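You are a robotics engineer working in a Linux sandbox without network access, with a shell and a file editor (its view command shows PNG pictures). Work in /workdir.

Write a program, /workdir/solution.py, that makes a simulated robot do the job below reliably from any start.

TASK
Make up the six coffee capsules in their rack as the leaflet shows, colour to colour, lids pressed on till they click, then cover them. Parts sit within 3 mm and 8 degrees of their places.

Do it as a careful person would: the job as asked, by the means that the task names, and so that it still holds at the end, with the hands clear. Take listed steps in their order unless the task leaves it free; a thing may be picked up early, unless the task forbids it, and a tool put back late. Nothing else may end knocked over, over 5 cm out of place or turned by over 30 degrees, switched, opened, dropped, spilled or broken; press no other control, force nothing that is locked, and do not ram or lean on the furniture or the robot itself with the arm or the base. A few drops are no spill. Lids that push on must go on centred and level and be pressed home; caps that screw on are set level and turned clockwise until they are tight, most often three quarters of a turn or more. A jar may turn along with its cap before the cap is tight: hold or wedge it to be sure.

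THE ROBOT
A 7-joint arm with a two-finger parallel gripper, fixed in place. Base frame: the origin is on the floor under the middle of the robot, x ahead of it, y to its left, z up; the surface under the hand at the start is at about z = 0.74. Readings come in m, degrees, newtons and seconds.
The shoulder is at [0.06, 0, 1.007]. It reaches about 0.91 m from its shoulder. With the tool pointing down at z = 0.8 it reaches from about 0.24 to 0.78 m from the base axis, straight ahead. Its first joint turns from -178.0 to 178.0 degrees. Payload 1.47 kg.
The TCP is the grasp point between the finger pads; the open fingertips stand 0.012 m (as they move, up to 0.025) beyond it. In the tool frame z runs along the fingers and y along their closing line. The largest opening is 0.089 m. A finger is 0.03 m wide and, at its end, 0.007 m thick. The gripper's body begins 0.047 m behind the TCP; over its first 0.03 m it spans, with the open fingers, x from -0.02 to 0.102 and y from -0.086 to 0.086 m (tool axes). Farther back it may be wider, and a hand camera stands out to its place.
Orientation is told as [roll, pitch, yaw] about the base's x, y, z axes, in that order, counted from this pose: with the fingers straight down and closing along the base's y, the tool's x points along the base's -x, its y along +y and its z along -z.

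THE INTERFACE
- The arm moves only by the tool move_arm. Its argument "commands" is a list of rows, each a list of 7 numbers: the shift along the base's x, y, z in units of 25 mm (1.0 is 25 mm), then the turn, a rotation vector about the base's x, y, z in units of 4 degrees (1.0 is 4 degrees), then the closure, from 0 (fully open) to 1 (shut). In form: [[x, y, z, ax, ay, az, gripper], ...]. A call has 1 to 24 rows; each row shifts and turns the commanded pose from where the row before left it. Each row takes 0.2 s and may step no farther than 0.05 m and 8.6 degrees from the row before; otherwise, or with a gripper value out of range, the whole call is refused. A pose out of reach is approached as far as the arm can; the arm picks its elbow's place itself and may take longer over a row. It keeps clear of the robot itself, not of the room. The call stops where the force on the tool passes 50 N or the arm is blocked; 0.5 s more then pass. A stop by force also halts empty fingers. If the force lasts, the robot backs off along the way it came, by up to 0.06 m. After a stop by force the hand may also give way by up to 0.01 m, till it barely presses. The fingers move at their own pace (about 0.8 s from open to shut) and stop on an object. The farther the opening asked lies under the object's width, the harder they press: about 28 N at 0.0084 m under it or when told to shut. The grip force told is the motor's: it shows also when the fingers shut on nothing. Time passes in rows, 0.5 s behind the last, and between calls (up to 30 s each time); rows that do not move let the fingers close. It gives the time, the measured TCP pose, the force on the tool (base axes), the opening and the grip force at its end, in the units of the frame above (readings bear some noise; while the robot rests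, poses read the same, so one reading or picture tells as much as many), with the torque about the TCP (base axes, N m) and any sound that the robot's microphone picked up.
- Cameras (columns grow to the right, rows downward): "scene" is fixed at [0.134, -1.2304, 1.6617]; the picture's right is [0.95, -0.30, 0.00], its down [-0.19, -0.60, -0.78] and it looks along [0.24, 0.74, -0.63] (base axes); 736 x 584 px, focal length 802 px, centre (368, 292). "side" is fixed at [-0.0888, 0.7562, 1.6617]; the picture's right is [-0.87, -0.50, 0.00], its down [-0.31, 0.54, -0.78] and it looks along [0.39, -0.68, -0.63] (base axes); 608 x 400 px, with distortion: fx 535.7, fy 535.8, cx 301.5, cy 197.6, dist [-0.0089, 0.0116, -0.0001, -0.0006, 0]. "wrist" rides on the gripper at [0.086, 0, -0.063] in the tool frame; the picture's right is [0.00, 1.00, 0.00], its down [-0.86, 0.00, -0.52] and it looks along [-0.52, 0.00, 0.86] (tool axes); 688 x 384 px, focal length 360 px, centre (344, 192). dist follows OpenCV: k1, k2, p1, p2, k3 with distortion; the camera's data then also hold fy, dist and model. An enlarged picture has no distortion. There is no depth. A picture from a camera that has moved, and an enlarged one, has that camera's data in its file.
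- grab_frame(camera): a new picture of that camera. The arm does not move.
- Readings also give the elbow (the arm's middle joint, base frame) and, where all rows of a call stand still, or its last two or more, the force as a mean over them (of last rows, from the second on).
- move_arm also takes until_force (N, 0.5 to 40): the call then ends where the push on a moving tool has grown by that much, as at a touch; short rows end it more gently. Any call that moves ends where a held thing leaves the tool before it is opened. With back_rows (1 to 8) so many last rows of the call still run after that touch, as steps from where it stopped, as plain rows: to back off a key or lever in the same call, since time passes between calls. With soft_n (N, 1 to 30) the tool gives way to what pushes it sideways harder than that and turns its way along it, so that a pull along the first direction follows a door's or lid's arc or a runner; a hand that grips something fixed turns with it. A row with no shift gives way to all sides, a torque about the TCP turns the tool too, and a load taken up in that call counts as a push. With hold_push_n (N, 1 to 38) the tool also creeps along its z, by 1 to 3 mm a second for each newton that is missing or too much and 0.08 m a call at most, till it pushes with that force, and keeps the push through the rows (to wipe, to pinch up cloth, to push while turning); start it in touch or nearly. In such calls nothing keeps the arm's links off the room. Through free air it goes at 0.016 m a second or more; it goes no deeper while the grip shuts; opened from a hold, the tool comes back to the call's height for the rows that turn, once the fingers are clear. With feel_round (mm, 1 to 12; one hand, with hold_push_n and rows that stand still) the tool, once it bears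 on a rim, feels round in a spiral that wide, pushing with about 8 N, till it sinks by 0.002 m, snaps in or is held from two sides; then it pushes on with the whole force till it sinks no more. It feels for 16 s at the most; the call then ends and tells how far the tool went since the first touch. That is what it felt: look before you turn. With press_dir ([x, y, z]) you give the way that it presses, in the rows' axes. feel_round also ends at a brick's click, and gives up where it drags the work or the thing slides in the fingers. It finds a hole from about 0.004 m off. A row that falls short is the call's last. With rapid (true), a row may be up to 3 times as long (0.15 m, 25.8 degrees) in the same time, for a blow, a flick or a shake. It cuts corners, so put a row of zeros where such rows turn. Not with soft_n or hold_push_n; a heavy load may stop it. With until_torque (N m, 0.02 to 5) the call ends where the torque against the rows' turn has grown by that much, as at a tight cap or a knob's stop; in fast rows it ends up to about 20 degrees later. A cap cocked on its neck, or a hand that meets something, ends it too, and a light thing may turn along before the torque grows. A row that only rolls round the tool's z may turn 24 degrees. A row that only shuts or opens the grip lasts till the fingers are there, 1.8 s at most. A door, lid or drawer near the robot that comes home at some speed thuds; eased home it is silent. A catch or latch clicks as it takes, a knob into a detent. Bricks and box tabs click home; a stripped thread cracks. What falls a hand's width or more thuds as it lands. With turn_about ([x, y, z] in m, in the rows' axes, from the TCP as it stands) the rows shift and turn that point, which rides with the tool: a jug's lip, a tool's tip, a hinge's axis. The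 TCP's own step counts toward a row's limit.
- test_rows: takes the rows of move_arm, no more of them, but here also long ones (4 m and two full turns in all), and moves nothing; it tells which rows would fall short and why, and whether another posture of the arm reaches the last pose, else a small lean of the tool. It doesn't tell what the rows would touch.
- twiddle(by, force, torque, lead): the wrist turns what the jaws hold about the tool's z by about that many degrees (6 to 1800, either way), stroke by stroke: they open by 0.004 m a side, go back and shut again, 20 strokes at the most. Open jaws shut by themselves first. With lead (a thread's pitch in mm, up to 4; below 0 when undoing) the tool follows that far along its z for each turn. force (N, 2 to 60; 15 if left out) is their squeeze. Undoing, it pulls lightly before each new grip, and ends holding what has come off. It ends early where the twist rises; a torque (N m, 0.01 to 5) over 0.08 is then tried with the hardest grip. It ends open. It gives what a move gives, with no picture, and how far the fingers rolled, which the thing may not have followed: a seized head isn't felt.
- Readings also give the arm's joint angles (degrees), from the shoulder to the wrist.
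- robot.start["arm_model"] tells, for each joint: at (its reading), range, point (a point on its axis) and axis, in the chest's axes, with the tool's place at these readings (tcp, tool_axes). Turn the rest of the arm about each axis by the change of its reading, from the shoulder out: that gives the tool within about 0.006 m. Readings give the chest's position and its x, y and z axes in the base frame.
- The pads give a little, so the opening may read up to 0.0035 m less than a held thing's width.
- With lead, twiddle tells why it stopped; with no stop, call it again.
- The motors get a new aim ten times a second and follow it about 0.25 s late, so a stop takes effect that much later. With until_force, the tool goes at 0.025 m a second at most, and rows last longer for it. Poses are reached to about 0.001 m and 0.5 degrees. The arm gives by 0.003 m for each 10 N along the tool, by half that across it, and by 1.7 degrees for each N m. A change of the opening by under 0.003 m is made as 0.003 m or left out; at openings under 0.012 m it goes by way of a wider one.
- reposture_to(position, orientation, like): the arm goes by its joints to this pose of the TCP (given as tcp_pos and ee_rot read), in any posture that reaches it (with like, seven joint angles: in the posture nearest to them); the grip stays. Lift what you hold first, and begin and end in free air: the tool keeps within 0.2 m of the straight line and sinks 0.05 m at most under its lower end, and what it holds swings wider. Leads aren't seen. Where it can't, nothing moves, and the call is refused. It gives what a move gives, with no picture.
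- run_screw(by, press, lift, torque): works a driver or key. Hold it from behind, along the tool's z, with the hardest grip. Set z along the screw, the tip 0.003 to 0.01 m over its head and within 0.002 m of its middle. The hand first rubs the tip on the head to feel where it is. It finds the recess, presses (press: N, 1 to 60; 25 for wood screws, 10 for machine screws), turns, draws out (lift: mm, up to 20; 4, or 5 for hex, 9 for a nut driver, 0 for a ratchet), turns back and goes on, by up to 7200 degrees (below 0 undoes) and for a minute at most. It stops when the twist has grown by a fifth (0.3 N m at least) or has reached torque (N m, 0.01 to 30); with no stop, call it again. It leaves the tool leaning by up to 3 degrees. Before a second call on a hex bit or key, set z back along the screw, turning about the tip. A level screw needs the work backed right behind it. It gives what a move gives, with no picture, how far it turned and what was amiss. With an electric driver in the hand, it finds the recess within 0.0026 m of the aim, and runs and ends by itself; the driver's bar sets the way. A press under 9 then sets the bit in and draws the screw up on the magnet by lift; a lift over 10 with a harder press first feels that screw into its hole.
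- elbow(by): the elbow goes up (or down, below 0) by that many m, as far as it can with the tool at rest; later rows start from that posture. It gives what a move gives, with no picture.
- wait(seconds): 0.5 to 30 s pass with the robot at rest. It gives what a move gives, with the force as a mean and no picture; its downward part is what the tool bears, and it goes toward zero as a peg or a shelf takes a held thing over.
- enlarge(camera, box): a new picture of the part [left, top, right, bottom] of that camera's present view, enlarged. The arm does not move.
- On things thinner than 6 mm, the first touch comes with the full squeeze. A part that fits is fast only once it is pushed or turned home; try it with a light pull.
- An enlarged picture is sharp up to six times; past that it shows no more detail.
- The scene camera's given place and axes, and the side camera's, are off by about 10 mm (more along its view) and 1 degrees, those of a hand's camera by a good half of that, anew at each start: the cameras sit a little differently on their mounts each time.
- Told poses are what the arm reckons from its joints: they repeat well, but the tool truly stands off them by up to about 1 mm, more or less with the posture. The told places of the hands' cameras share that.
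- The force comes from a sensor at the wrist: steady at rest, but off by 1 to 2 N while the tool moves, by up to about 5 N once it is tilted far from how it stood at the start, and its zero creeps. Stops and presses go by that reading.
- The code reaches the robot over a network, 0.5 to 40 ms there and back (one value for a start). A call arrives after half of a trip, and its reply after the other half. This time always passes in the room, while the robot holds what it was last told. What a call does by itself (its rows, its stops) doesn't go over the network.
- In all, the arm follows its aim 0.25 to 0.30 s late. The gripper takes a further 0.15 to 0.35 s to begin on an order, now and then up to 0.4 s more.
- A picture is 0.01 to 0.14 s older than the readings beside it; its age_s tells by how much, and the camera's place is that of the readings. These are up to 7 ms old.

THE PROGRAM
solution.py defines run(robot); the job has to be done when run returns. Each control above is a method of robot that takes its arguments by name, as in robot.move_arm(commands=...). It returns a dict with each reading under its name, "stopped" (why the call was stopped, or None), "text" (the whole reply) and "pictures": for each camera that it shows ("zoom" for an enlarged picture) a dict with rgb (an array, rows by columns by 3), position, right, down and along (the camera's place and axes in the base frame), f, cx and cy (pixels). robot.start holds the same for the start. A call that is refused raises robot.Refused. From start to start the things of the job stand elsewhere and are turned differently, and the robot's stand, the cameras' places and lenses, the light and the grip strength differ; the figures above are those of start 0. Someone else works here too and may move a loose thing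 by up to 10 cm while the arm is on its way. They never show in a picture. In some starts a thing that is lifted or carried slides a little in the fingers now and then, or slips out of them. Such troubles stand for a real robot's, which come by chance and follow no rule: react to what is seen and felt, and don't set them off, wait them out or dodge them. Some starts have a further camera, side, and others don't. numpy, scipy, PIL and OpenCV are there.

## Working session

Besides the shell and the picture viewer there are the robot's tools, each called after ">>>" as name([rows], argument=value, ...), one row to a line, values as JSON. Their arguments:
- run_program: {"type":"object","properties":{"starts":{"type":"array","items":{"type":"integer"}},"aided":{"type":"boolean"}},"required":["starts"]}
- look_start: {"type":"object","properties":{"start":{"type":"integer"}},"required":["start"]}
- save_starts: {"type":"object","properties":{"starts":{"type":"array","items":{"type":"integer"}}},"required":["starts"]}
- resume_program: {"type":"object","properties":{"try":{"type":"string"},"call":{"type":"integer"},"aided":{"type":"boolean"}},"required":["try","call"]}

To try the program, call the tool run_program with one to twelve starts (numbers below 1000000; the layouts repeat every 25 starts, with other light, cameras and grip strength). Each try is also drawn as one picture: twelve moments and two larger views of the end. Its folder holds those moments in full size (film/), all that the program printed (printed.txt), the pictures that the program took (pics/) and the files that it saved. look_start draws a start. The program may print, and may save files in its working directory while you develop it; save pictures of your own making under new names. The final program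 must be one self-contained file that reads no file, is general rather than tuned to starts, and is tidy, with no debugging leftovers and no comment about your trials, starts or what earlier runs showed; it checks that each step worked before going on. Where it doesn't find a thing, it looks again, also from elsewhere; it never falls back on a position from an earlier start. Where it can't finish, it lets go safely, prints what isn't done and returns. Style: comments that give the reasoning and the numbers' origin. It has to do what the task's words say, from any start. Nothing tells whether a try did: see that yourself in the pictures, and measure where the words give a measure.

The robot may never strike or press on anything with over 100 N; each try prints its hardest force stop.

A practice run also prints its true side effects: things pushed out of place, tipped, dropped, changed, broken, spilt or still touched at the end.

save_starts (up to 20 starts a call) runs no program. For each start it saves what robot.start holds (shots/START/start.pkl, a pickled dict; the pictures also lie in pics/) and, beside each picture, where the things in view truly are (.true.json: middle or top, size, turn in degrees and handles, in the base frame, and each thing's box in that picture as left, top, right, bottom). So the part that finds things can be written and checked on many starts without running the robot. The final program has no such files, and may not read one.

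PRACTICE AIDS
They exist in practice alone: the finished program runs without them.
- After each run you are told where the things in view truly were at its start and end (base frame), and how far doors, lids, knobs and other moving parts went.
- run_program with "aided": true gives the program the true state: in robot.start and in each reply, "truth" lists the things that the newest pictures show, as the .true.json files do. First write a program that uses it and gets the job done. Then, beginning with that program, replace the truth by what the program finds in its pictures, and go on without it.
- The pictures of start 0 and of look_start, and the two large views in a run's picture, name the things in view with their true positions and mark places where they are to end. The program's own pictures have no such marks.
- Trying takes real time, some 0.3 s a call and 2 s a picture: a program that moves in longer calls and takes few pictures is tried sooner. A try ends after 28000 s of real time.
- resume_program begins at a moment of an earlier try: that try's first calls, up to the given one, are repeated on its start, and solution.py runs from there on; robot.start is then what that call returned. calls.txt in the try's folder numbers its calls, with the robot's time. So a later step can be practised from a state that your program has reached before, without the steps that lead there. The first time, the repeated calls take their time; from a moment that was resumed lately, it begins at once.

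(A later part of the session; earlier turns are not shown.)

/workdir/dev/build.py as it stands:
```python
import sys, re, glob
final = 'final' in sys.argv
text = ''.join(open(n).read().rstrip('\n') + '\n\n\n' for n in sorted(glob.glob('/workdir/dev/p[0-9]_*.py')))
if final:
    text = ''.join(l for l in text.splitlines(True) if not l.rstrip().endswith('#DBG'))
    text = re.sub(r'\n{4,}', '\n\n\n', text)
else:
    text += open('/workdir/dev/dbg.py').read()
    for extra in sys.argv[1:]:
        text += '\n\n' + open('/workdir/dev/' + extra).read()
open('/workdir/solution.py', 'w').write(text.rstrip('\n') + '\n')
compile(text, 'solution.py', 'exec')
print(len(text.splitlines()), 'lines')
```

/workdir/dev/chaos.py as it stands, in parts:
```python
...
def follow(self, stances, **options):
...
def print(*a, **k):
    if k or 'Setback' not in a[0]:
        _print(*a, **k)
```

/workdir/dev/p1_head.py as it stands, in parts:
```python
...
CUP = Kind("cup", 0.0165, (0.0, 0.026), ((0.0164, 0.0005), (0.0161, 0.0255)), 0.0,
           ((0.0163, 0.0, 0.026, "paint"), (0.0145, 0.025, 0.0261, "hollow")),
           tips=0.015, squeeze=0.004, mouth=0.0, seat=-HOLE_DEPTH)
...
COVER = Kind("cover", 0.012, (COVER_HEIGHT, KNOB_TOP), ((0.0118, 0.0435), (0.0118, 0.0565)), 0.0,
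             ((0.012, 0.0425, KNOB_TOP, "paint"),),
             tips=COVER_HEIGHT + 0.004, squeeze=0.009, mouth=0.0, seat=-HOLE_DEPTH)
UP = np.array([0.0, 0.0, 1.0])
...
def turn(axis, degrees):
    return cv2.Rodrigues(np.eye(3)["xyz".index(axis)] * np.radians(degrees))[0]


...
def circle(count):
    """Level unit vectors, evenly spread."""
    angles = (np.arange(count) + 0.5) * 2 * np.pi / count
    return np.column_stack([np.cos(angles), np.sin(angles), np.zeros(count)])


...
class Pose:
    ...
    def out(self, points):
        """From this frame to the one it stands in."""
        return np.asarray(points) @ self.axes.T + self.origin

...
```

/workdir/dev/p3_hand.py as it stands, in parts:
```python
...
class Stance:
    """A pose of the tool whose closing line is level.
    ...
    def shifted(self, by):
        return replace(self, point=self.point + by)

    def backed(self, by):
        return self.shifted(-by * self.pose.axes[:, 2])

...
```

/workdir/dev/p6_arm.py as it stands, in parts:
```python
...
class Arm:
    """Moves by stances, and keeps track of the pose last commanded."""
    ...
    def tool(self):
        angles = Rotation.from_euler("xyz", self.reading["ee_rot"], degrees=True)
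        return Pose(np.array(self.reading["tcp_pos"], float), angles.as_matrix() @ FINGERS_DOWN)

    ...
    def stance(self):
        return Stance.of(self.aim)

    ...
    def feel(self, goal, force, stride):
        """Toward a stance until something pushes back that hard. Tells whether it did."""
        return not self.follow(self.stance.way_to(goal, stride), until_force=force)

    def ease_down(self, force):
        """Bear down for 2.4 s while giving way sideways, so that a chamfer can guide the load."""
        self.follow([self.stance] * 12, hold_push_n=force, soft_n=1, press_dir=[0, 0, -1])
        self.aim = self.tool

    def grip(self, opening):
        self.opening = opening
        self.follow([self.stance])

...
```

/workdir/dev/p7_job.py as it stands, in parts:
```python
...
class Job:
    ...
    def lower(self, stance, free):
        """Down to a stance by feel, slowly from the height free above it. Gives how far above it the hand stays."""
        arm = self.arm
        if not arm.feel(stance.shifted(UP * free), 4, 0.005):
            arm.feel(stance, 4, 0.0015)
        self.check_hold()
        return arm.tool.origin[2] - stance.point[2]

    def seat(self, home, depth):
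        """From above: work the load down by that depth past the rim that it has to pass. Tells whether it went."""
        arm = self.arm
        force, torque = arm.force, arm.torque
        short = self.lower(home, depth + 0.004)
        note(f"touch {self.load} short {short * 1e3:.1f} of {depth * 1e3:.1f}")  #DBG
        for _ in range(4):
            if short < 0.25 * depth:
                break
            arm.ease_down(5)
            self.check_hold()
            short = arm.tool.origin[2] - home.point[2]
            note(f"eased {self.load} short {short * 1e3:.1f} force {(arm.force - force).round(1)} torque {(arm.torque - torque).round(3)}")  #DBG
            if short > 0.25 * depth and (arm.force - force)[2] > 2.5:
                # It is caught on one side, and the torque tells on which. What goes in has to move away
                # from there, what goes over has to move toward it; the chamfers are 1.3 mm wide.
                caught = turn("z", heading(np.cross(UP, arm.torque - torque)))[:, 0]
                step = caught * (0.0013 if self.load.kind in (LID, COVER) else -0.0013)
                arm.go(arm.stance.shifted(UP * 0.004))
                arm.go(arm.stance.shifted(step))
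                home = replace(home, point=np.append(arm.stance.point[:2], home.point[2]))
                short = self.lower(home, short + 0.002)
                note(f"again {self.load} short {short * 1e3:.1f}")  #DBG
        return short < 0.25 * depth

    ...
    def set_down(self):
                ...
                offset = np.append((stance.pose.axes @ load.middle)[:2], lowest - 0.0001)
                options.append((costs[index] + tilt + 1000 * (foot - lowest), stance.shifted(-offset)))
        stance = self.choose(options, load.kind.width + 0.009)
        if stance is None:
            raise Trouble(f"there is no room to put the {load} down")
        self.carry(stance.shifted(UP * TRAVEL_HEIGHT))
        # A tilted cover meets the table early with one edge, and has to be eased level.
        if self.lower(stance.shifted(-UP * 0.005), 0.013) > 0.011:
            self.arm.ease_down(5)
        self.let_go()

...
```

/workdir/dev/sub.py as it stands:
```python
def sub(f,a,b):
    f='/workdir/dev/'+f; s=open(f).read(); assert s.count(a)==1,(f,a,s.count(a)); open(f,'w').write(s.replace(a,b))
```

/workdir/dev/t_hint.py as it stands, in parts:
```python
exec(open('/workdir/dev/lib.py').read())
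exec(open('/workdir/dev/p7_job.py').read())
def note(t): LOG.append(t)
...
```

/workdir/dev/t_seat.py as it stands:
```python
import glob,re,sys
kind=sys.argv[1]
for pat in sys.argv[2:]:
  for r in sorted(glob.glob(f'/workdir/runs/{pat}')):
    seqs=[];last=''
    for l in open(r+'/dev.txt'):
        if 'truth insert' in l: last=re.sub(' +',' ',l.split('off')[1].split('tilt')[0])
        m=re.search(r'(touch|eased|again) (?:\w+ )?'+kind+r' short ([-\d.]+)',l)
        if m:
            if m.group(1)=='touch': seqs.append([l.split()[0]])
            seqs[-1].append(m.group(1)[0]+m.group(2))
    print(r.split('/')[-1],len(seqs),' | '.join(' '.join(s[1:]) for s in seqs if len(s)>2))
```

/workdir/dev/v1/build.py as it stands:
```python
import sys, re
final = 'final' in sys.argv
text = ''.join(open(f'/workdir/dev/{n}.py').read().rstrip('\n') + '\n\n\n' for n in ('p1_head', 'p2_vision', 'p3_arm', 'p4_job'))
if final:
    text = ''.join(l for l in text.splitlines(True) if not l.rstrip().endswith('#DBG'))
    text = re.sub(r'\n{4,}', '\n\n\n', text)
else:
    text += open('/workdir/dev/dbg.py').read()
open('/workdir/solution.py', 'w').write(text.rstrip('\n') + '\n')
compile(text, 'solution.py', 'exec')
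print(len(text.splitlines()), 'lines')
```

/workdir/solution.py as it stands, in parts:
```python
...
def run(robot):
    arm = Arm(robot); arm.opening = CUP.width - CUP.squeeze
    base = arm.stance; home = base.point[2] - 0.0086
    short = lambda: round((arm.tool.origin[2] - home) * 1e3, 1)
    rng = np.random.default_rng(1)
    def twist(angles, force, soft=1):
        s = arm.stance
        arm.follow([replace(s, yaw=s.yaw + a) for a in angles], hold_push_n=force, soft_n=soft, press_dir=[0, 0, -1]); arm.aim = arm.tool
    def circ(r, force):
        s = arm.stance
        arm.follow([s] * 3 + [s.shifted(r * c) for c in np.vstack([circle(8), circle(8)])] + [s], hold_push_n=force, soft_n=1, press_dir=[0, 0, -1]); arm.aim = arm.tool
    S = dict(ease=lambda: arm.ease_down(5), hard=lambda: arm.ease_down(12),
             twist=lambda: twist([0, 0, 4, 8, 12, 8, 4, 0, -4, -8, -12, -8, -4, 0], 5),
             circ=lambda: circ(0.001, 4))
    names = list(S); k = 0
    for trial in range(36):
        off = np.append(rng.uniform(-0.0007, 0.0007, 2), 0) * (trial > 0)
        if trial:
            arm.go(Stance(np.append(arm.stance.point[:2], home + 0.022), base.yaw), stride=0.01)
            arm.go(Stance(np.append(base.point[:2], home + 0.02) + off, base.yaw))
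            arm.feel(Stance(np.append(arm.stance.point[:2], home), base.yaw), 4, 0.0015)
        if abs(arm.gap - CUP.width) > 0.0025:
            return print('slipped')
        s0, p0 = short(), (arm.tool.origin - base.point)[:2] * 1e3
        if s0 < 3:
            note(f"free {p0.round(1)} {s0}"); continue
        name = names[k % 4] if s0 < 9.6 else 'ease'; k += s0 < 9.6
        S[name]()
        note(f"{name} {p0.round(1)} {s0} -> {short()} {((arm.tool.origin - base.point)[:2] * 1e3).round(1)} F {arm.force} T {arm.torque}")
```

```bash
cd /workdir; sed -n '/^\[5[0-9]\]\|^\[6[0-9]\]\|^\[7[0-4]\]/p' runs/022_start29/calls_dev.txt | cut -c1-150; sed -n '/^\[4[89]\]\|^\[5[0-9]\]\|^\[6[0-9]\]\|^\[7[0-4]\]/p' runs/022_start29/dev.txt | cut -c1-150; cd dev; python3 t_seat.py cup '02*' '01[5-9]*'
```

```text
[50] t 72.1 rows 21 {} p [0.5948, 0.3595, 0.8474] rot [0.0, 0.1, -146.4] F [0.0, 0.2, 0.1] T [-0.03, 0.01, 0.0] gap 0.0319 18.3 q [27.1, 41.3, 9.6, 78
[52] t 74.5 rows 9 {'until_force': 4} p [0.5944, 0.3598, 0.8056] rot [0.0, 0.1, -145.9] F [0.1, 0.1, 0.0] T [-0.02, 0.01, 0.0] gap 0.0319 19.2 q [27.3
[53] t 76.5 rows 11 {'until_force': 4} p [0.5944, 0.3597, 0.7984] rot [0.0, 0.1, -145.9] F [-0.1, -0.3, 0.5] T [0.03, -0.01, 0.0] gap 0.0319 18.5 q [2
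[54] t 79.5 rows 12 {'hold_push_n': 5} p [0.5943, 0.3596, 0.7983] rot [0.0, 0.5, -145.9] F [-0.6, -0.4, 4.9] T [0.07, -0.02, 0.01] gap 0.0319 18.5 q [
[55] t 80.3 rows 1 {} p [0.5932, 0.3585, 0.7985] rot [0.0, 0.5, -145.9] F [0.1, 0.3, 0.2] T [-0.02, 0.01, 0.0] gap 0.0319 19.0 q [27.1, 44.4, 9.2, 81.
[56] t 81.2 rows 1 {} p [0.5938, 0.358, 0.7988] rot [-0.1, 0.1, -145.9] F [0.4, 1.7, 0.3] T [0.04, 0.03, 0.01] gap 0.0319 18.7 q [27.1, 44.6, 9.3, 81.
[57] t 82.0 rows 1 {'until_force': 4} p [0.5931, 0.3577, 0.8012] rot [0.0, 0.0, -145.9] F [0.7, 0.6, 0.2] T [0.0, -0.02, 0.01] gap 0.0319 18.8 q [27.2
[58] t 83.5 rows 8 {'until_force': 4} p [0.5937, 0.3584, 0.7988] rot [0.0, -0.1, -145.9] F [0.3, 0.4, 1.0] T [0.01, -0.03, 0.0] gap 0.0319 18.7 q [27.
[59] t 86.5 rows 12 {'hold_push_n': 5} p [0.594, 0.3583, 0.7987] rot [-0.2, 0.0, -146.3] F [0.7, 1.0, 4.0] T [0.0, -0.07, 0.02] gap 0.0319 18.3 q [27.
[60] t 87.3 rows 1 {} p [0.5936, 0.3589, 0.7988] rot [0.3, -0.1, -146.3] F [2.1, 1.6, -0.1] T [0.05, -0.07, 0.01] gap 0.0319 18.3 q [27.4, 44.8, 9.0, 
[61] t 88.1 rows 1 {} p [0.5934, 0.3585, 0.7991] rot [-0.1, 0.0, -146.3] F [4.1, 2.6, -0.7] T [0.13, -0.18, 0.02] gap 0.0319 18.7 q [27.1, 44.6, 9.2, 
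[62] t 89.6 rows 1 {'until_force': 4} p [0.5925, 0.3576, 0.8016] rot [-0.1, 0.1, -145.7] F [2.2, 0.8, 1.6] T [-0.03, -0.06, 0.02] gap 0.0319 18.7 q [2
[63] t 91.1 rows 8 {'until_force': 4} p [0.5919, 0.3588, 0.7998] rot [-0.2, 0.6, -145.6] F [3.2, 2.3, -0.8] T [0.11, -0.1, 0.0] gap 0.0319 16.9 q [27.
[64] t 94.1 rows 12 {'hold_push_n': 5} p [0.5932, 0.3597, 0.7982] rot [-0.4, -1.2, -145.9] F [1.1, 0.8, 4.3] T [0.11, 0.0, 0.0] gap 0.0319 16.7 q [27.
[65] t 94.8 rows 1 {} p [0.593, 0.3598, 0.7984] rot [-0.1, -1.3, -145.8] F [3.2, 2.3, -1.3] T [0.17, -0.12, 0.01] gap 0.0319 16.0 q [27.4, 45.8, 9.2, 
[66] t 95.6 rows 1 {} p [0.5932, 0.3595, 0.799] rot [-0.1, -1.2, -145.8] F [3.3, 3.3, -0.8] T [0.17, -0.12, 0.01] gap 0.0319 16.6 q [27.3, 45.7, 9.3, 
[67] t 96.4 rows 1 {'until_force': 4} p [0.5918, 0.3587, 0.8003] rot [0.1, 0.4, -146.1] F [3.1, 2.9, -1.1] T [0.16, -0.12, 0.01] gap 0.0319 16.0 q [27
[68] t 97.9 rows 7 {'until_force': 4} p [0.5927, 0.3584, 0.7989] rot [0.2, 0.2, -146.2] F [0.6, 0.8, 0.9] T [0.03, -0.04, 0.01] gap 0.0319 15.9 q [27.
[69] t 100.9 rows 12 {'hold_push_n': 5} p [0.5934, 0.3582, 0.7986] rot [-0.1, -0.2, -146.2] F [-0.2, 0.9, 5.1] T [0.0, 0.09, -0.01] gap 0.0319 16.6 q 
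[70] t 101.7 rows 1 {} p [0.593, 0.3587, 0.799] rot [0.3, -0.3, -146.2] F [2.3, 2.0, -0.4] T [0.09, -0.08, 0.01] gap 0.0319 16.4 q [27.5, 44.9, 9.0, 8
[71] t 102.5 rows 1 {} p [0.594, 0.3579, 0.7999] rot [-0.2, -0.7, -146.2] F [0.5, 1.6, -0.4] T [0.06, -0.02, 0.01] gap 0.0319 16.1 q [27.1, 45.2, 9.2,
[72] t 103.2 rows 1 {'until_force': 4} p [0.5942, 0.3573, 0.8015] rot [-0.3, 0.0, -146.2] F [0.1, 0.1, 0.1] T [-0.01, 0.01, 0.0] gap 0.0319 17.1 q [26
[73] t 104.9 rows 8 {'until_force': 4} p [0.5937, 0.358, 0.7986] rot [-0.3, 0.0, -146.2] F [-0.2, 0.1, 0.8] T [0.01, -0.04, 0.0] gap 0.0319 16.5 q [27
[74] t 106.0 rows 3 {} p [0.5934, 0.3571, 0.8478] rot [0.1, 0.0, -146.2] F [0.1, -0.2, 0.0] T [0.03, 0.01, 0.0] gap 0.0319 16.5 q [27.0, 40.8, 9.6, 79
[48]    truth pick: off [-0.6  0.1  1.1] tilt 0
[48] load 0.77 shift [-0.2 -0.   0. ] yaw 0.0
[49]    stance [33.952, 0.644, 0.848, 180.0, 0.1] cost 0.0 room 0.061
[49] track 21 room 0.046
[51]    truth insert: off [-0.9  0.3  1.3] tilt 0
[51] load 0.67 shift [ 0.   0.  -0.2] yaw 0.0
[51] rack 0.69 [-0.1  0.1  0. ] -0.02
[53] touch teal cup short 8.6 of 12.0
[54] eased teal cup short 8.5 force [-0.6 -0.6  4.8] torque [ 0.1  -0.03  0.01]
[58] again teal cup short 9.0
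[59] eased teal cup short 8.9 force [0.7 0.8 3.9] torque [ 0.03 -0.08  0.02]
[63] again teal cup short 10.0
[64] eased teal cup short 8.4 force [1.1 0.6 4.2] torque [ 0.14 -0.01  0.  ]
[68] again teal cup short 9.1
[69] eased teal cup short 8.8 force [-0.2  0.7  5. ] torque [ 0.03  0.08 -0.01]
[73] again teal cup short 8.8
[73] TROUBLE the teal cup does not go into its place (tool in rack [ 28. -67.  37.])
[74]    stance [58.454, 0.557, 0.78, 180.0, 0.1] cost 0.8 room 0.046
[74] track 26 room 0.046
020_start25 2 t9.8 e-0.3
020_start27 6 t10.5 e-0.4 | t10.2 e-0.3
020_start30 6 
020_start33 6 t10.4 e-0.4 | t10.8 e-0.2 | t10.4 e-0.3
021_start25 6 t9.1 e5.3 a6.3 e5.2 a6.9 e5.3 a5.5 e5.1 a6.7 | t8.9 e8.2 a7.5 e0.3
021_start27 6 
021_start31 6 t10.2 e-0.6 | t10.5 e-0.3
021_start32 6 t10.3 e-0.7
021_start33 5 t10.7 e-0.3
021_start35 6 t9.1 e9.0 a8.9 e8.2 a9.0 e8.9 a11.5 e8.6 a0.8
022_start25 6 t10.5 e-0.3
022_start26 6 t11.3 e0.0
022_start29 7 t8.6 e8.5 a9.0 e8.9 a10.0 e8.4 a9.1 e8.8 a8.8 | t9.0 e8.9 a8.9 e8.6 a8.8 e8.7 a8.6 e8.3 a8.9 | t10.8 e-0.3
022_start33 5 t11.2 e-0.3 | t11.1 e1.4 | t8.2 e8.2 a8.1 e-0.2
022_start35 6 t10.6 e-0.5
023_start29 0 
015_start0 7 t10.1 e-0.6 | t10.5 e-0.4 | t8.6 e5.1 | t7.1 e0.2
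016_start1 6 t11.4 e-0.2 | t11.1 e-0.4 | t10.8 e-0.2 | t10.5 e-0.0
016_start2 6 
016_start3 6 t11.1 e-0.2 | t10.5 e-0.9 | t10.2 e-0.6 | t9.0 e-0.3
016_start4 7 t8.7 e8.5 | t10.9 e-0.2 | t7.9 e-0.8
016_start5 6 t10.9 e-0.0 | t10.5 e-0.0
016_start6 5 t9.9 e-1.0
017_start10 7 t8.3 e7.2 | t8.8 e0.5 | t10.6 e-0.6 | t9.4 e-1.3
017_start11 8 t10.3 e-0.4 | t9.0 e7.2 | t9.7 e7.9 | t10.8 e-0.2 | t10.9 e-0.1
017_start6 6 
017_start7 13 t10.4 e9.0 | t11.0 e0.0 | t11.2 e-0.0 | t10.9 e-0.2 | t11.9 e11.7 | t10.3 e8.8 | t10.6 e0.0 | t11.9 e9.3 | t8.3 e4.8 | t9.1 e6.9 | t7.9 e5.8
017_start8 6 t10.4 e-0.3
017_start9 6 t8.9 e1.1 | t10.6 e-0.2 | t11.0 e-0.6 | t10.9 e0.1
018_start1 1 t11.1 e0.0
019_start1 6 t11.3 e0.0 | t9.8 e-0.7 | t8.5 e-0.1
019_start3 6 t11.2 e10.0 a9.9 e0.8 | t10.4 e-0.4
019_start9 6 t9.1 e9.0 a8.8 e8.3 a0.0
```

```bash
cd /workdir/dev; cat > ex11.py <<'EOF'
def run(robot):
    arm = Arm(robot); arm.opening = CUP.width - CUP.squeeze
    base = arm.stance; home = base.point[2] - 0.0086
    short = lambda: round((arm.tool.origin[2] - home) * 1e3, 1)
    rng = np.random.default_rng(1)
    def go(s, **k):
        for _ in range(3):
            try:
                return arm.go(s, **k)
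            except Trouble:
                pass
    def twist(angles, force, soft=1):
        s = arm.stance
        arm.follow([replace(s, yaw=s.yaw + a) for a in angles], hold_push_n=force, soft_n=soft, press_dir=[0, 0, -1]); arm.aim = arm.tool
    def circ(r, force):
        s = arm.stance
        arm.follow([s] * 3 + [s.shifted(r * c) for c in np.vstack([circle(8), circle(8)])] + [s], hold_push_n=force, soft_n=1, press_dir=[0, 0, -1]); arm.aim = arm.tool
    S = dict(hard=lambda: arm.ease_down(10),
             twist=lambda: twist([0, 0, 5, 10, 15, 10, 5, 0, -5, -10, -15, -10, -5, 0], 5),
             circ=lambda: circ(0.001, 4))
    names = list(S); k = 0
    for trial in range(50):
        off = np.append(rng.uniform(-0.0006, 0.0006, 2), 0) * (trial > 0)
        if trial:
            go(Stance(np.append(arm.stance.point[:2], home + 0.022), base.yaw), stride=0.01)
            go(Stance(np.append(base.point[:2], home + 0.02) + off, base.yaw))
            arm.feel(Stance(np.append(arm.stance.point[:2], home), base.yaw), 4, 0.0015)
        if abs(arm.gap - CUP.width) > 0.0025:
            return print('slipped')
        s0, p0 = short(), (arm.tool.origin - base.point)[:2] * 1e3
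        if s0 < 3:
            note(f"free {p0.round(1)} {s0}"); continue
        name = names[k % 3]; k += 1
        S[name]()
        note(f"{name} {p0.round(1)} {s0} -> {short()} {((arm.tool.origin - base.point)[:2] * 1e3).round(1)} F {arm.force} T {arm.torque} g {arm.reading['finger_force']}")
EOF
python3 build.py ex11.py
```

```text
1978 lines
```

>>> resume_program(try="022_start29", call=53)

```text
start 29: the program ran to its end; ended at 373 s after 156 calls; force stops 0; side effects: cap cup4 is still touched; picture: runs/024_start29/film.png
truly, at the start (base frame, m): red capsule cup middle [0.138, 0.628, 0.753], turned 31.0 degrees; red coffee pad middle [0.495, 0.677, 0.749], turned -121.0 degrees; red capsule cup middle [0.435, 0.545, 0.753], turned 123.0 degrees; red coffee pad middle [0.356, 0.578, 0.749], turned -137.0 degrees; gold capsule cup middle [0.281, 0.426, 0.753], turned 115.0 degrees; gold coffee pad middle [0.255, 0.372, 0.749], turned -145.0 degrees; gold capsule cup middle [0.334, 0.696, 0.753], turned -113.0 degrees; gold coffee pad middle [0.541, 0.523, 0.749], turned -154.0 degrees; teal capsule cup middle [0.316, 0.326, 0.753], turned 95.0 degrees; teal coffee pad middle [0.202, 0.426, 0.749], turned -39.0 degrees; teal capsule cup middle [0.206, 0.61, 0.753], turned -53.0 degrees; teal coffee pad middle [0.247, 0.475, 0.749], turned 76.0 degrees; clear cover middle [0.812, 0.272, 0.769], turned -52.0 degrees; red capsule lid middle [0.64, 0.074, 0.745], turned -157.0 degrees; red capsule lid middle [0.484, 0.124, 0.745], turned -23.0 degrees; gold capsule lid middle [0.709, 0.141, 0.745], turned -87.0 degrees
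truly, at the end (base frame, m): red capsule cup middle [0.138, 0.628, 0.753], turned 31.0 degrees; red coffee pad middle [0.495, 0.677, 0.749], turned -121.0 degrees; red capsule cup middle [0.435, 0.545, 0.753], turned 123.0 degrees; red coffee pad middle [0.356, 0.578, 0.749], turned -137.0 degrees; gold capsule cup middle [0.281, 0.426, 0.753], turned 115.0 degrees; gold coffee pad middle [0.255, 0.372, 0.749], turned -145.0 degrees; gold capsule cup middle [0.334, 0.696, 0.753], turned -113.0 degrees; gold coffee pad middle [0.541, 0.523, 0.749], turned -154.0 degrees; teal capsule cup middle [0.597, 0.362, 0.77], turned 84.0 degrees; teal coffee pad middle [0.202, 0.426, 0.749], turned -39.0 degrees; teal capsule cup middle [0.206, 0.61, 0.753], turned -53.0 degrees; teal coffee pad middle [0.247, 0.475, 0.749], turned 76.0 degrees; clear cover middle [0.812, 0.272, 0.769], turned -52.0 degrees; red capsule lid middle [0.64, 0.074, 0.745], turned -157.0 degrees; red capsule lid middle [0.484, 0.124, 0.745], turned -23.0 degrees; gold capsule lid middle [0.709, 0.141, 0.745], turned -87.0 degrees
```

```bash
cd /workdir; cut -c1-130 runs/024_start29/dev.txt
```

```text
[1] hard [0. 0.] 8.6 -> 0.9 [-1.7 -1.3] F [-0.3 -0.1  6.5] T [-0.05  0.07  0.  ] g 17.2
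[5] twist [-0.4  0.1] 7.9 -> 3.3 [-3.  -1.7] F [-0.1 -0.1  0.1] T [ 0.02 -0.01  0.  ] g 16.5
[9] circ [-0.8  0.3] 7.2 -> 3.0 [-2.9 -2.4] F [-1.1 -0.3  4. ] T [-0.04  0.1  -0.1 ] g 16.6
[13] hard [-0.4 -0.3] 6.9 -> 2.3 [-1.8 -1.6] F [-0.5 -0.3  8.6] T [0.03 0.02 0.04] g 17.1
[16] free [-1.3 -0.6] 2.9
[20] twist [0.  0.5] 3.9 -> 2.2 [-2.8 -0.9] F [-1.3 -1.3  5.7] T [-0.04  0.06 -0.01] g 15.8
[24] circ [-0.7  0.6] 3.6 -> 2.5 [-1.8 -0.3] F [-0.5 -0.4  4.1] T [-0.04  0.06  0.01] g 16.2
[28] hard [-0.4  0.4] 3.3 -> 1.9 [-0.3  0. ] F [0.4 0.2 9.4] T [-0.06  0.05  0.01] g 16.6
[32] free [-0.4  0. ] 2.1
[35] free [-0.4  0. ] 2.0
[38] free [-0.6 -0.2] 1.9
[41] free [-0.2  1.4] 2.6
[44] free [-0.1  0.4] 2.1
[47] free [-0.4  0.3] 2.0
[50] free [-0.1  0.5] 2.5
[53] free [-0.5  0. ] 1.9
[56] free [-0.5  0.2] 1.9
[59] free [0.1 0.5] 2.3
[62] free [-0.2  0.2] 2.1
[65] free [-0.4  0.1] 1.8
[68] free [0.3 0.7] 2.7
[72] twist [-0.1  0.4] 4.5 -> 1.8 [-2.6 -0.6] F [1.1 0.5 3.9] T [ 0.04 -0.02 -0.01] g 16.1
[75] free [-0.3  0.2] 1.7
[78] free [0.  0.6] 2.2
[81] free [-0.1  0.1] 1.7
[84] free [0.  0.2] 1.7
[87] free [0.2 0.5] 1.9
[90] free [-0.7  0. ] 1.3
[93] free [0.4 0.5] 2.2
[96] free [-0.1  0.4] 1.8
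[99] free [-0.9 -0.4] 1.5
[102] free [0.1 0.4] 1.8
[105] free [-0.3  0.4] 1.7
[108] free [-0.5  0. ] 1.6
[111] free [0.3 0.5] 1.8
[114] free [-0.4  0.2] 1.4
[117] free [-0.3  0.3] 1.8
[120] free [-0.2 -0.1] 1.5
[123] free [-0.2  0.3] 1.7
[126] free [0.3 0.7] 2.1
[129] free [-0.6  0.2] 1.4
[132] free [-0.1  0. ] 1.4
[135] free [-0.2  0.3] 1.6
[138] free [-0.3  0.3] 1.6
[141] free [0.  0.2] 1.5
[144] free [0.  0.6] 1.6
[147] free [-0.2 -0.1] 1.5
[150] free [-0.6  0. ] 1.3
[153] free [-0.3  0.5] 1.4
[156] free [0.3 0.5] 1.6
```

```bash
cd /workdir/dev; python3 t_seat.py pad '02[0-2]*' '01[5-9]*'; python3 t_seat.py lid '02[0-2]*' '01[5-9]*';  python3 t_seat.py cover '02[0-2]*' '01[5-9]*' | awk 'NF>2'; cd ../runs; grep -A1 "touch.*cup short [789]" 01[5-9]*/dev.txt 02[0-2]*/dev.txt | grep "eased.*short [5-9]" | cut -c1-140
```

```text
020_start25 0 
020_start27 6 
020_start30 5 
020_start33 5 t15.5 e15.3 a15.5 e15.4 a15.4 e15.3 a15.4 e15.4 a15.3
021_start25 5 
021_start27 5 
021_start31 6 
021_start32 5 
021_start33 6 
021_start35 6 
022_start25 5 
022_start26 5 
022_start29 6 
022_start33 6 
022_start35 6 
015_start0 6 
016_start1 6 
016_start2 6 
016_start3 6 
016_start4 6 
016_start5 6 
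016_start6 0 
017_start10 6 
017_start11 6 
017_start6 3 
017_start7 6 
017_start8 6 
017_start9 6 
018_start1 0 
019_start1 6 
019_start3 5 
019_start9 5 
020_start25 0 
020_start27 2 t2.4 e0.2 | t3.7 e-0.3
020_start30 4 
020_start33 0 
021_start25 0 
021_start27 5 
021_start31 4 
021_start32 5 
021_start33 0 
021_start35 3 t1.4 e0.0 | t3.3 e-0.1
022_start25 6 t2.6 e0.4 | t3.3 e0.1
022_start26 3 
022_start29 5 t3.5 e0.0
022_start33 4 t2.2 e-0.5
022_start35 4 
015_start0 6 
016_start1 6 t2.7 e-0.0 | t3.8 e-0.0
016_start2 6 t3.3 e0.1
016_start3 6 t1.9 e-0.1 | t3.3 e0.7 | t1.2 e0.1 | t2.6 e-0.4
016_start4 6 t2.4 e-0.7
016_start5 6 t3.4 e-0.3
016_start6 0 
017_start10 6 
017_start11 6 t2.9 e-0.5 | t1.9 e-0.2 | t2.8 e-0.6 | t1.0 e-0.0
017_start6 0 
017_start7 6 t2.0 e-0.1 | t2.6 e0.6 | t3.9 e-0.2 | t2.3 e0.6 | t3.5 e-0.4 | t1.0 e0.1
017_start8 6 t2.8 e-0.0
017_start9 6 t1.8 e-0.2 | t3.1 e0.1 | t2.3 e-0.4
018_start1 0 
019_start1 5 t2.3 e-0.4 | t2.0 e0.0
019_start3 0 
019_start9 6 
017_start8 2 t17.6 e17.6
015_start0/dev.txt-[168] eased teal cup short 5.1 force [0.2 0.  0.1]
016_start4/dev.txt-[54] eased teal cup short 8.5 force [-0.7 -0.6  4.9]
017_start10/dev.txt-[98] eased gold cup short 7.2 force [ 0.3 -0.6  4.7]
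017_start11/dev.txt-[82] eased red cup short 7.2 force [-0.3  0.2  4. ]
017_start11/dev.txt-[88] eased red cup short 7.9 force [-0.2  0.1  4.3]
017_start7/dev.txt-[262] eased gold cup short 6.9 force [-1.1  0.5  3.9]
017_start7/dev.txt-[267] eased gold cup short 5.8 force [-1.   0.4  3.1]
019_start9/dev.txt-[105] eased gold cup short 9.0 force [-0.3  0.   5. ] torque [ 0.12 -0.01  0.01]
021_start25/dev.txt-[217] eased gold cup short 5.3 force [-0.9 -0.4  3.8] torque [ 0.07 -0.03  0.03]
021_start25/dev.txt-[306] eased teal cup short 8.2 force [-0.4  0.4  3.9] torque [-0.03  0.04 -0.02]
021_start35/dev.txt-[91] eased gold cup short 9.0 force [-0.7 -0.9  5.2] torque [ 0.02 -0.07 -0.01]
022_start29/dev.txt-[54] eased teal cup short 8.5 force [-0.6 -0.6  4.8] torque [ 0.1  -0.03  0.01]
022_start29/dev.txt-[114] eased teal cup short 8.9 force [-0.2 -0.1  5.3] torque [ 0.08 -0.03  0.01]
022_start33/dev.txt-[165] eased gold cup short 8.2 force [ 0.  -0.4  5.4] torque [ 0.02 -0.06  0.  ]
```

```bash
cd /workdir/dev; cat > ex12.py <<'EOF'
def run(robot):
    arm = Arm(robot); arm.opening = CUP.width - CUP.squeeze
    base = arm.stance
    def twist(angles, force, soft=1):
        s = arm.stance
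        arm.follow([replace(s, yaw=s.yaw + a) for a in angles], hold_push_n=force, soft_n=soft, press_dir=[0, 0, -1]); arm.aim = arm.tool
    for name, act in (("twist", lambda: twist([0, 0, 5, 10, 5, 0, -5, -10, -5, 0, 0, 0], 5)), ("ease", lambda: arm.ease_down(5)), ("hard", lambda: arm.ease_down(10))):
        act()
        moved = (arm.tool.origin - base.point) * 1e3
        print(f"{name} {moved.round(1)} F {arm.force} T {arm.torque} g {arm.reading['finger_force']} rot {arm.reading['ee_rot']}")
        if moved[2] < -7:
            break
    arm.grip(CUP.width + 0.009)
    print((arm.tool.origin - base.point) * 1e3)
    try:
        arm.go(arm.stance.shifted(UP * 0.05))
    except Trouble as t:
        print(t)
    print((arm.tool.origin - base.point) * 1e3)
EOF
python3 build.py ex12.py
```

```text
1962 lines
```

>>> resume_program(try="022_start29", call=114)

```text
start 29: the program ran to its end; ended at 174 s after 3 calls; force stops 0; side effects: none; picture: runs/025_start29/film.png
truly, at the start (base frame, m): red capsule cup middle [0.138, 0.628, 0.753], turned 31.0 degrees; red coffee pad middle [0.495, 0.677, 0.749], turned -121.0 degrees; red capsule cup middle [0.435, 0.545, 0.753], turned 123.0 degrees; red coffee pad middle [0.356, 0.578, 0.749], turned -137.0 degrees; gold capsule cup middle [0.281, 0.426, 0.753], turned 115.0 degrees; gold coffee pad middle [0.255, 0.372, 0.749], turned -145.0 degrees; gold capsule cup middle [0.334, 0.696, 0.753], turned -113.0 degrees; gold coffee pad middle [0.541, 0.523, 0.749], turned -154.0 degrees; teal capsule cup middle [0.316, 0.326, 0.753], turned 95.0 degrees; teal coffee pad middle [0.202, 0.426, 0.749], turned -39.0 degrees; teal capsule cup middle [0.206, 0.61, 0.753], turned -53.0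 degrees; teal coffee pad middle [0.247, 0.475, 0.749], turned 76.0 degrees; clear cover middle [0.812, 0.272, 0.769], turned -52.0 degrees; red capsule lid middle [0.64, 0.074, 0.745], turned -157.0 degrees; red capsule lid middle [0.484, 0.124, 0.745], turned -23.0 degrees; gold capsule lid middle [0.709, 0.141, 0.745], turned -87.0 degrees
truly, at the end (base frame, m): red capsule cup middle [0.138, 0.628, 0.753], turned 31.0 degrees; red coffee pad middle [0.495, 0.677, 0.749], turned -121.0 degrees; red capsule cup middle [0.435, 0.545, 0.753], turned 123.0 degrees; red coffee pad middle [0.356, 0.578, 0.749], turned -137.0 degrees; gold capsule cup middle [0.548, 0.407, 0.763], turned 92.0 degrees; gold coffee pad middle [0.255, 0.372, 0.749], turned -145.0 degrees; gold capsule cup middle [0.334, 0.696, 0.753], turned -113.0 degrees; gold coffee pad middle [0.541, 0.523, 0.749], turned -154.0 degrees; teal capsule cup middle [0.595, 0.361, 0.763], turned 78.0 degrees; teal coffee pad middle [0.202, 0.426, 0.749], turned -39.0 degrees; teal capsule cup middle [0.206, 0.61, 0.753], turned -53.0 degrees; teal coffee pad middle [0.247, 0.475, 0.749], turned 76.0 degrees; clear cover middle [0.812, 0.272, 0.769], turned -52.0 degrees; red capsule lid middle [0.64, 0.074, 0.745], turned -157.0 degrees; red capsule lid middle [0.484, 0.124, 0.745], turned -23.0 degrees; gold capsule lid middle [0.709, 0.141, 0.745], turned -87.0 degrees
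twist [ 0.2 -0.2 -9.3] F [-0.4 -0.1  5.2] T [ 0.03 -0.05  0.01] g 16.4 rot [-0.1, 0.0, -146.1]
[ -1.1  -1.3 -12. ]
[-1.6 -1.4 37.1]
```

>>> resume_program(try="021_start35", call=91)

```text
start 35: the program ran to its end; ended at 132 s after 3 calls; force stops 0; side effects: none; picture: runs/026_start35/film.png
truly, at the start (base frame, m): red capsule cup middle [0.571, 0.373, 0.753], turned 31.0 degrees; red coffee pad middle [0.298, 0.279, 0.749], turned -64.0 degrees; red capsule cup middle [0.241, 0.418, 0.753], turned 151.0 degrees; red coffee pad middle [0.062, 0.449, 0.749], turned 91.0 degrees; gold capsule cup middle [0.354, 0.353, 0.753], turned 7.0 degrees; gold coffee pad middle [0.129, 0.389, 0.749], turned -69.0 degrees; gold capsule cup middle [0.263, 0.531, 0.753], turned 102.0 degrees; gold coffee pad middle [0.514, 0.467, 0.749], turned -151.0 degrees; teal capsule cup middle [0.376, 0.521, 0.753], turned -85.0 degrees; teal coffee pad middle [0.163, 0.47, 0.749], turned 162.0 degrees; teal capsule cup middle [0.28, 0.373, 0.753], turned 151.0 degrees; teal coffee pad middle [0.403, 0.589, 0.749], turned 76.0 degrees; clear cover middle [0.81, 0.171, 0.769], turned -59.0 degrees; red capsule lid middle [0.644, 0.29, 0.745], turned -108.0 degrees; red capsule lid middle [0.634, 0.093, 0.745], turned 93.0 degrees; gold capsule lid middle [0.418, 0.082, 0.745], turned -120.0 degrees
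truly, at the end (base frame, m): red capsule cup middle [0.571, 0.373, 0.753], turned 31.0 degrees; red coffee pad middle [0.298, 0.279, 0.749], turned -64.0 degrees; red capsule cup middle [0.467, 0.347, 0.763], turned 124.0 degrees; red coffee pad middle [0.062, 0.449, 0.749], turned 91.0 degrees; gold capsule cup middle [0.513, 0.301, 0.763], turned -11.0 degrees; gold coffee pad middle [0.129, 0.389, 0.749], turned -69.0 degrees; gold capsule cup middle [0.263, 0.531, 0.753], turned 102.0 degrees; gold coffee pad middle [0.514, 0.467, 0.749], turned -151.0 degrees; teal capsule cup middle [0.376, 0.521, 0.753], turned -85.0 degrees; teal coffee pad middle [0.163, 0.47, 0.749], turned 162.0 degrees; teal capsule cup middle [0.56, 0.253, 0.763], turned 88.0 degrees; teal coffee pad middle [0.403, 0.589, 0.749], turned 76.0 degrees; clear cover middle [0.81, 0.171, 0.769], turned -59.0 degrees; red capsule lid middle [0.644, 0.29, 0.745], turned -108.0 degrees; red capsule lid middle [0.634, 0.093, 0.745], turned 93.0 degrees; gold capsule lid middle [0.418, 0.082, 0.745], turned -120.0 degrees
twist [-0.7  0.8 -9.3] F [-0.9 -1.1  4.5] T [ 0.07 -0.04  0.  ] g 18.5 rot [-0.2, -0.1, -146.5]
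[ -1.6   0.2 -12. ]
[-2.2  0.4 37.4]
```

>>> resume_program(try="019_start9", call=105)

```text
start 9: the program ran to its end; ended at 149 s after 3 calls; force stops 0; side effects: none; picture: runs/027_start9/film.png
truly, at the start (base frame, m): red capsule cup middle [0.387, 0.506, 0.753], turned -23.0 degrees; red coffee pad middle [0.466, 0.365, 0.749], turned -121.0 degrees; red capsule cup middle [0.394, 0.415, 0.753], turned 119.0 degrees; red coffee pad middle [0.592, 0.232, 0.749], turned 173.0 degrees; gold capsule cup middle [0.394, 0.211, 0.753], turned 84.0 degrees; gold coffee pad middle [0.33, -0.034, 0.749], turned 161.0 degrees; gold capsule cup middle [0.364, 0.084, 0.753], turned -139.0 degrees; gold coffee pad middle [0.535, 0.46, 0.749], turned 140.0 degrees; teal capsule cup middle [0.623, 0.094, 0.753], turned 26.0 degrees; teal coffee pad middle [0.618, 0.306, 0.749], turned -140.0 degrees; teal capsule cup middle [0.433, 0.287, 0.753], turned -77.0 degrees; teal coffee pad middle [0.585, 0.393, 0.749], turned -29.0 degrees; clear cover middle [0.67, -0.211, 0.769], turned -84.0 degrees; red capsule lid middle [0.518, -0.225, 0.745], turned 63.0 degrees; red capsule lid middle [0.33, 0.199, 0.745], turned -76.0 degrees; gold capsule lid middle [0.467, -0.148, 0.745], turned 137.0 degrees
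truly, at the end (base frame, m): red capsule cup middle [0.387, 0.506, 0.753], turned -23.0 degrees; red coffee pad middle [0.466, 0.365, 0.749], turned -121.0 degrees; red capsule cup middle [0.394, 0.415, 0.753], turned 119.0 degrees; red coffee pad middle [0.592, 0.232, 0.749], turned 173.0 degrees; gold capsule cup middle [0.525, 0.051, 0.763], turned 52.0 degrees; gold coffee pad middle [0.33, -0.034, 0.749], turned 161.0 degrees; gold capsule cup middle [0.526, 0.304, 0.753], turned -64.0 degrees; gold coffee pad middle [0.535, 0.46, 0.749], turned 140.0 degrees; teal capsule cup middle [0.623, 0.094, 0.753], turned 26.0 degrees; teal coffee pad middle [0.618, 0.306, 0.749], turned -140.0 degrees; teal capsule cup middle [0.433, 0.287, 0.753], turned -77.0 degrees; teal coffee pad middle [0.585, 0.393, 0.749], turned -29.0 degrees; clear cover middle [0.67, -0.211, 0.769], turned -84.0 degrees; red capsule lid middle [0.518, -0.225, 0.745], turned 63.0 degrees; red capsule lid middle [0.33, 0.199, 0.745], turned -76.0 degrees; gold capsule lid middle [0.467, -0.148, 0.745], turned 137.0 degrees
twist [-0.1  0.1 -9.7] F [0.4 0.  5.4] T [ 0.06  0.03 -0.02] g 17.5 rot [0.3, 0.3, -174.1]
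[ -1.8  -0.3 -12.6]
[-1.5 -0.1 37.2]
```

```bash
cd /workdir/dev; python3 - <<'EOF'
from sub import sub
sub('p6_arm.py', '''    def ease_down(self, force):
        """Bear down for 2.4 s while giving way sideways, so that a chamfer can guide the load."""
        self.follow([self.stance] * 12, hold_push_n=force, soft_n=1, press_dir=[0, 0, -1])
        self.aim = self.tool
''', '''    def ease_down(self, about, twist=0.0):
        """Bear down with 5 N for 2.4 s while giving way sideways, so that a chamfer can guide the load.

        Meanwhile the hand turns to and fro by twist, about the upright line through a point.
        """
        angles = twist * np.array([0, 0, 0.5, 1, 0.5, 0, -0.5, -1, -0.5, 0, 0, 0])
        self.follow([self.stance.turned(angle, about) for angle in angles],
                    hold_push_n=5, soft_n=1, press_dir=[0, 0, -1])
        self.aim = self.tool
''')
sub('p3_hand.py', '''    def backed(self, by):
''', '''    def turned(self, by, about):
        return Stance(about + turn("z", by) @ (self.point - about), self.yaw + by, self.lean)

    def backed(self, by):
''')
sub('p7_job.py', '''        for _ in range(4):
            if short < 0.25 * depth:
                break
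            arm.ease_down(5)
''', '''        for attempt in range(4):
            if short < 0.25 * depth:
                break
            # Friction may hold a part on a chamfer. If it is round, a twist sets it sliding.
            arm.ease_down(arm.tool.out(self.load.middle), 10 if attempt and self.load.kind is not COVER else 0)
''')
sub('p7_job.py', '''            if short > 0.25 * depth and (arm.force - force)[2] > 2.5:
''', '''            if attempt and short > 0.25 * depth and (arm.force - force)[2] > 2.5:
''')
sub('p7_job.py', '''                arm.go(arm.stance.shifted(UP * 0.004))
                arm.go(arm.stance.shifted(step))
                home = replace(home, point=np.append(arm.stance.point[:2], home.point[2]))
                short = self.lower(home, short + 0.002)
''', '''                home = replace(home, point=np.append(arm.tool.origin[:2], home.point[2]) + step)
                # The first 3 mm of the lift only take the push off.
                arm.go(arm.stance.shifted(UP * 0.008))
                arm.go(home.shifted(UP * (short + 0.005)))
                short = self.lower(home, short + 0.003)
''')
sub('p7_job.py', '''            self.arm.ease_down(5)
''', '''            self.arm.ease_down(stance.point)
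''')
EOF
python3 build.py
```

```text
1951 lines
```

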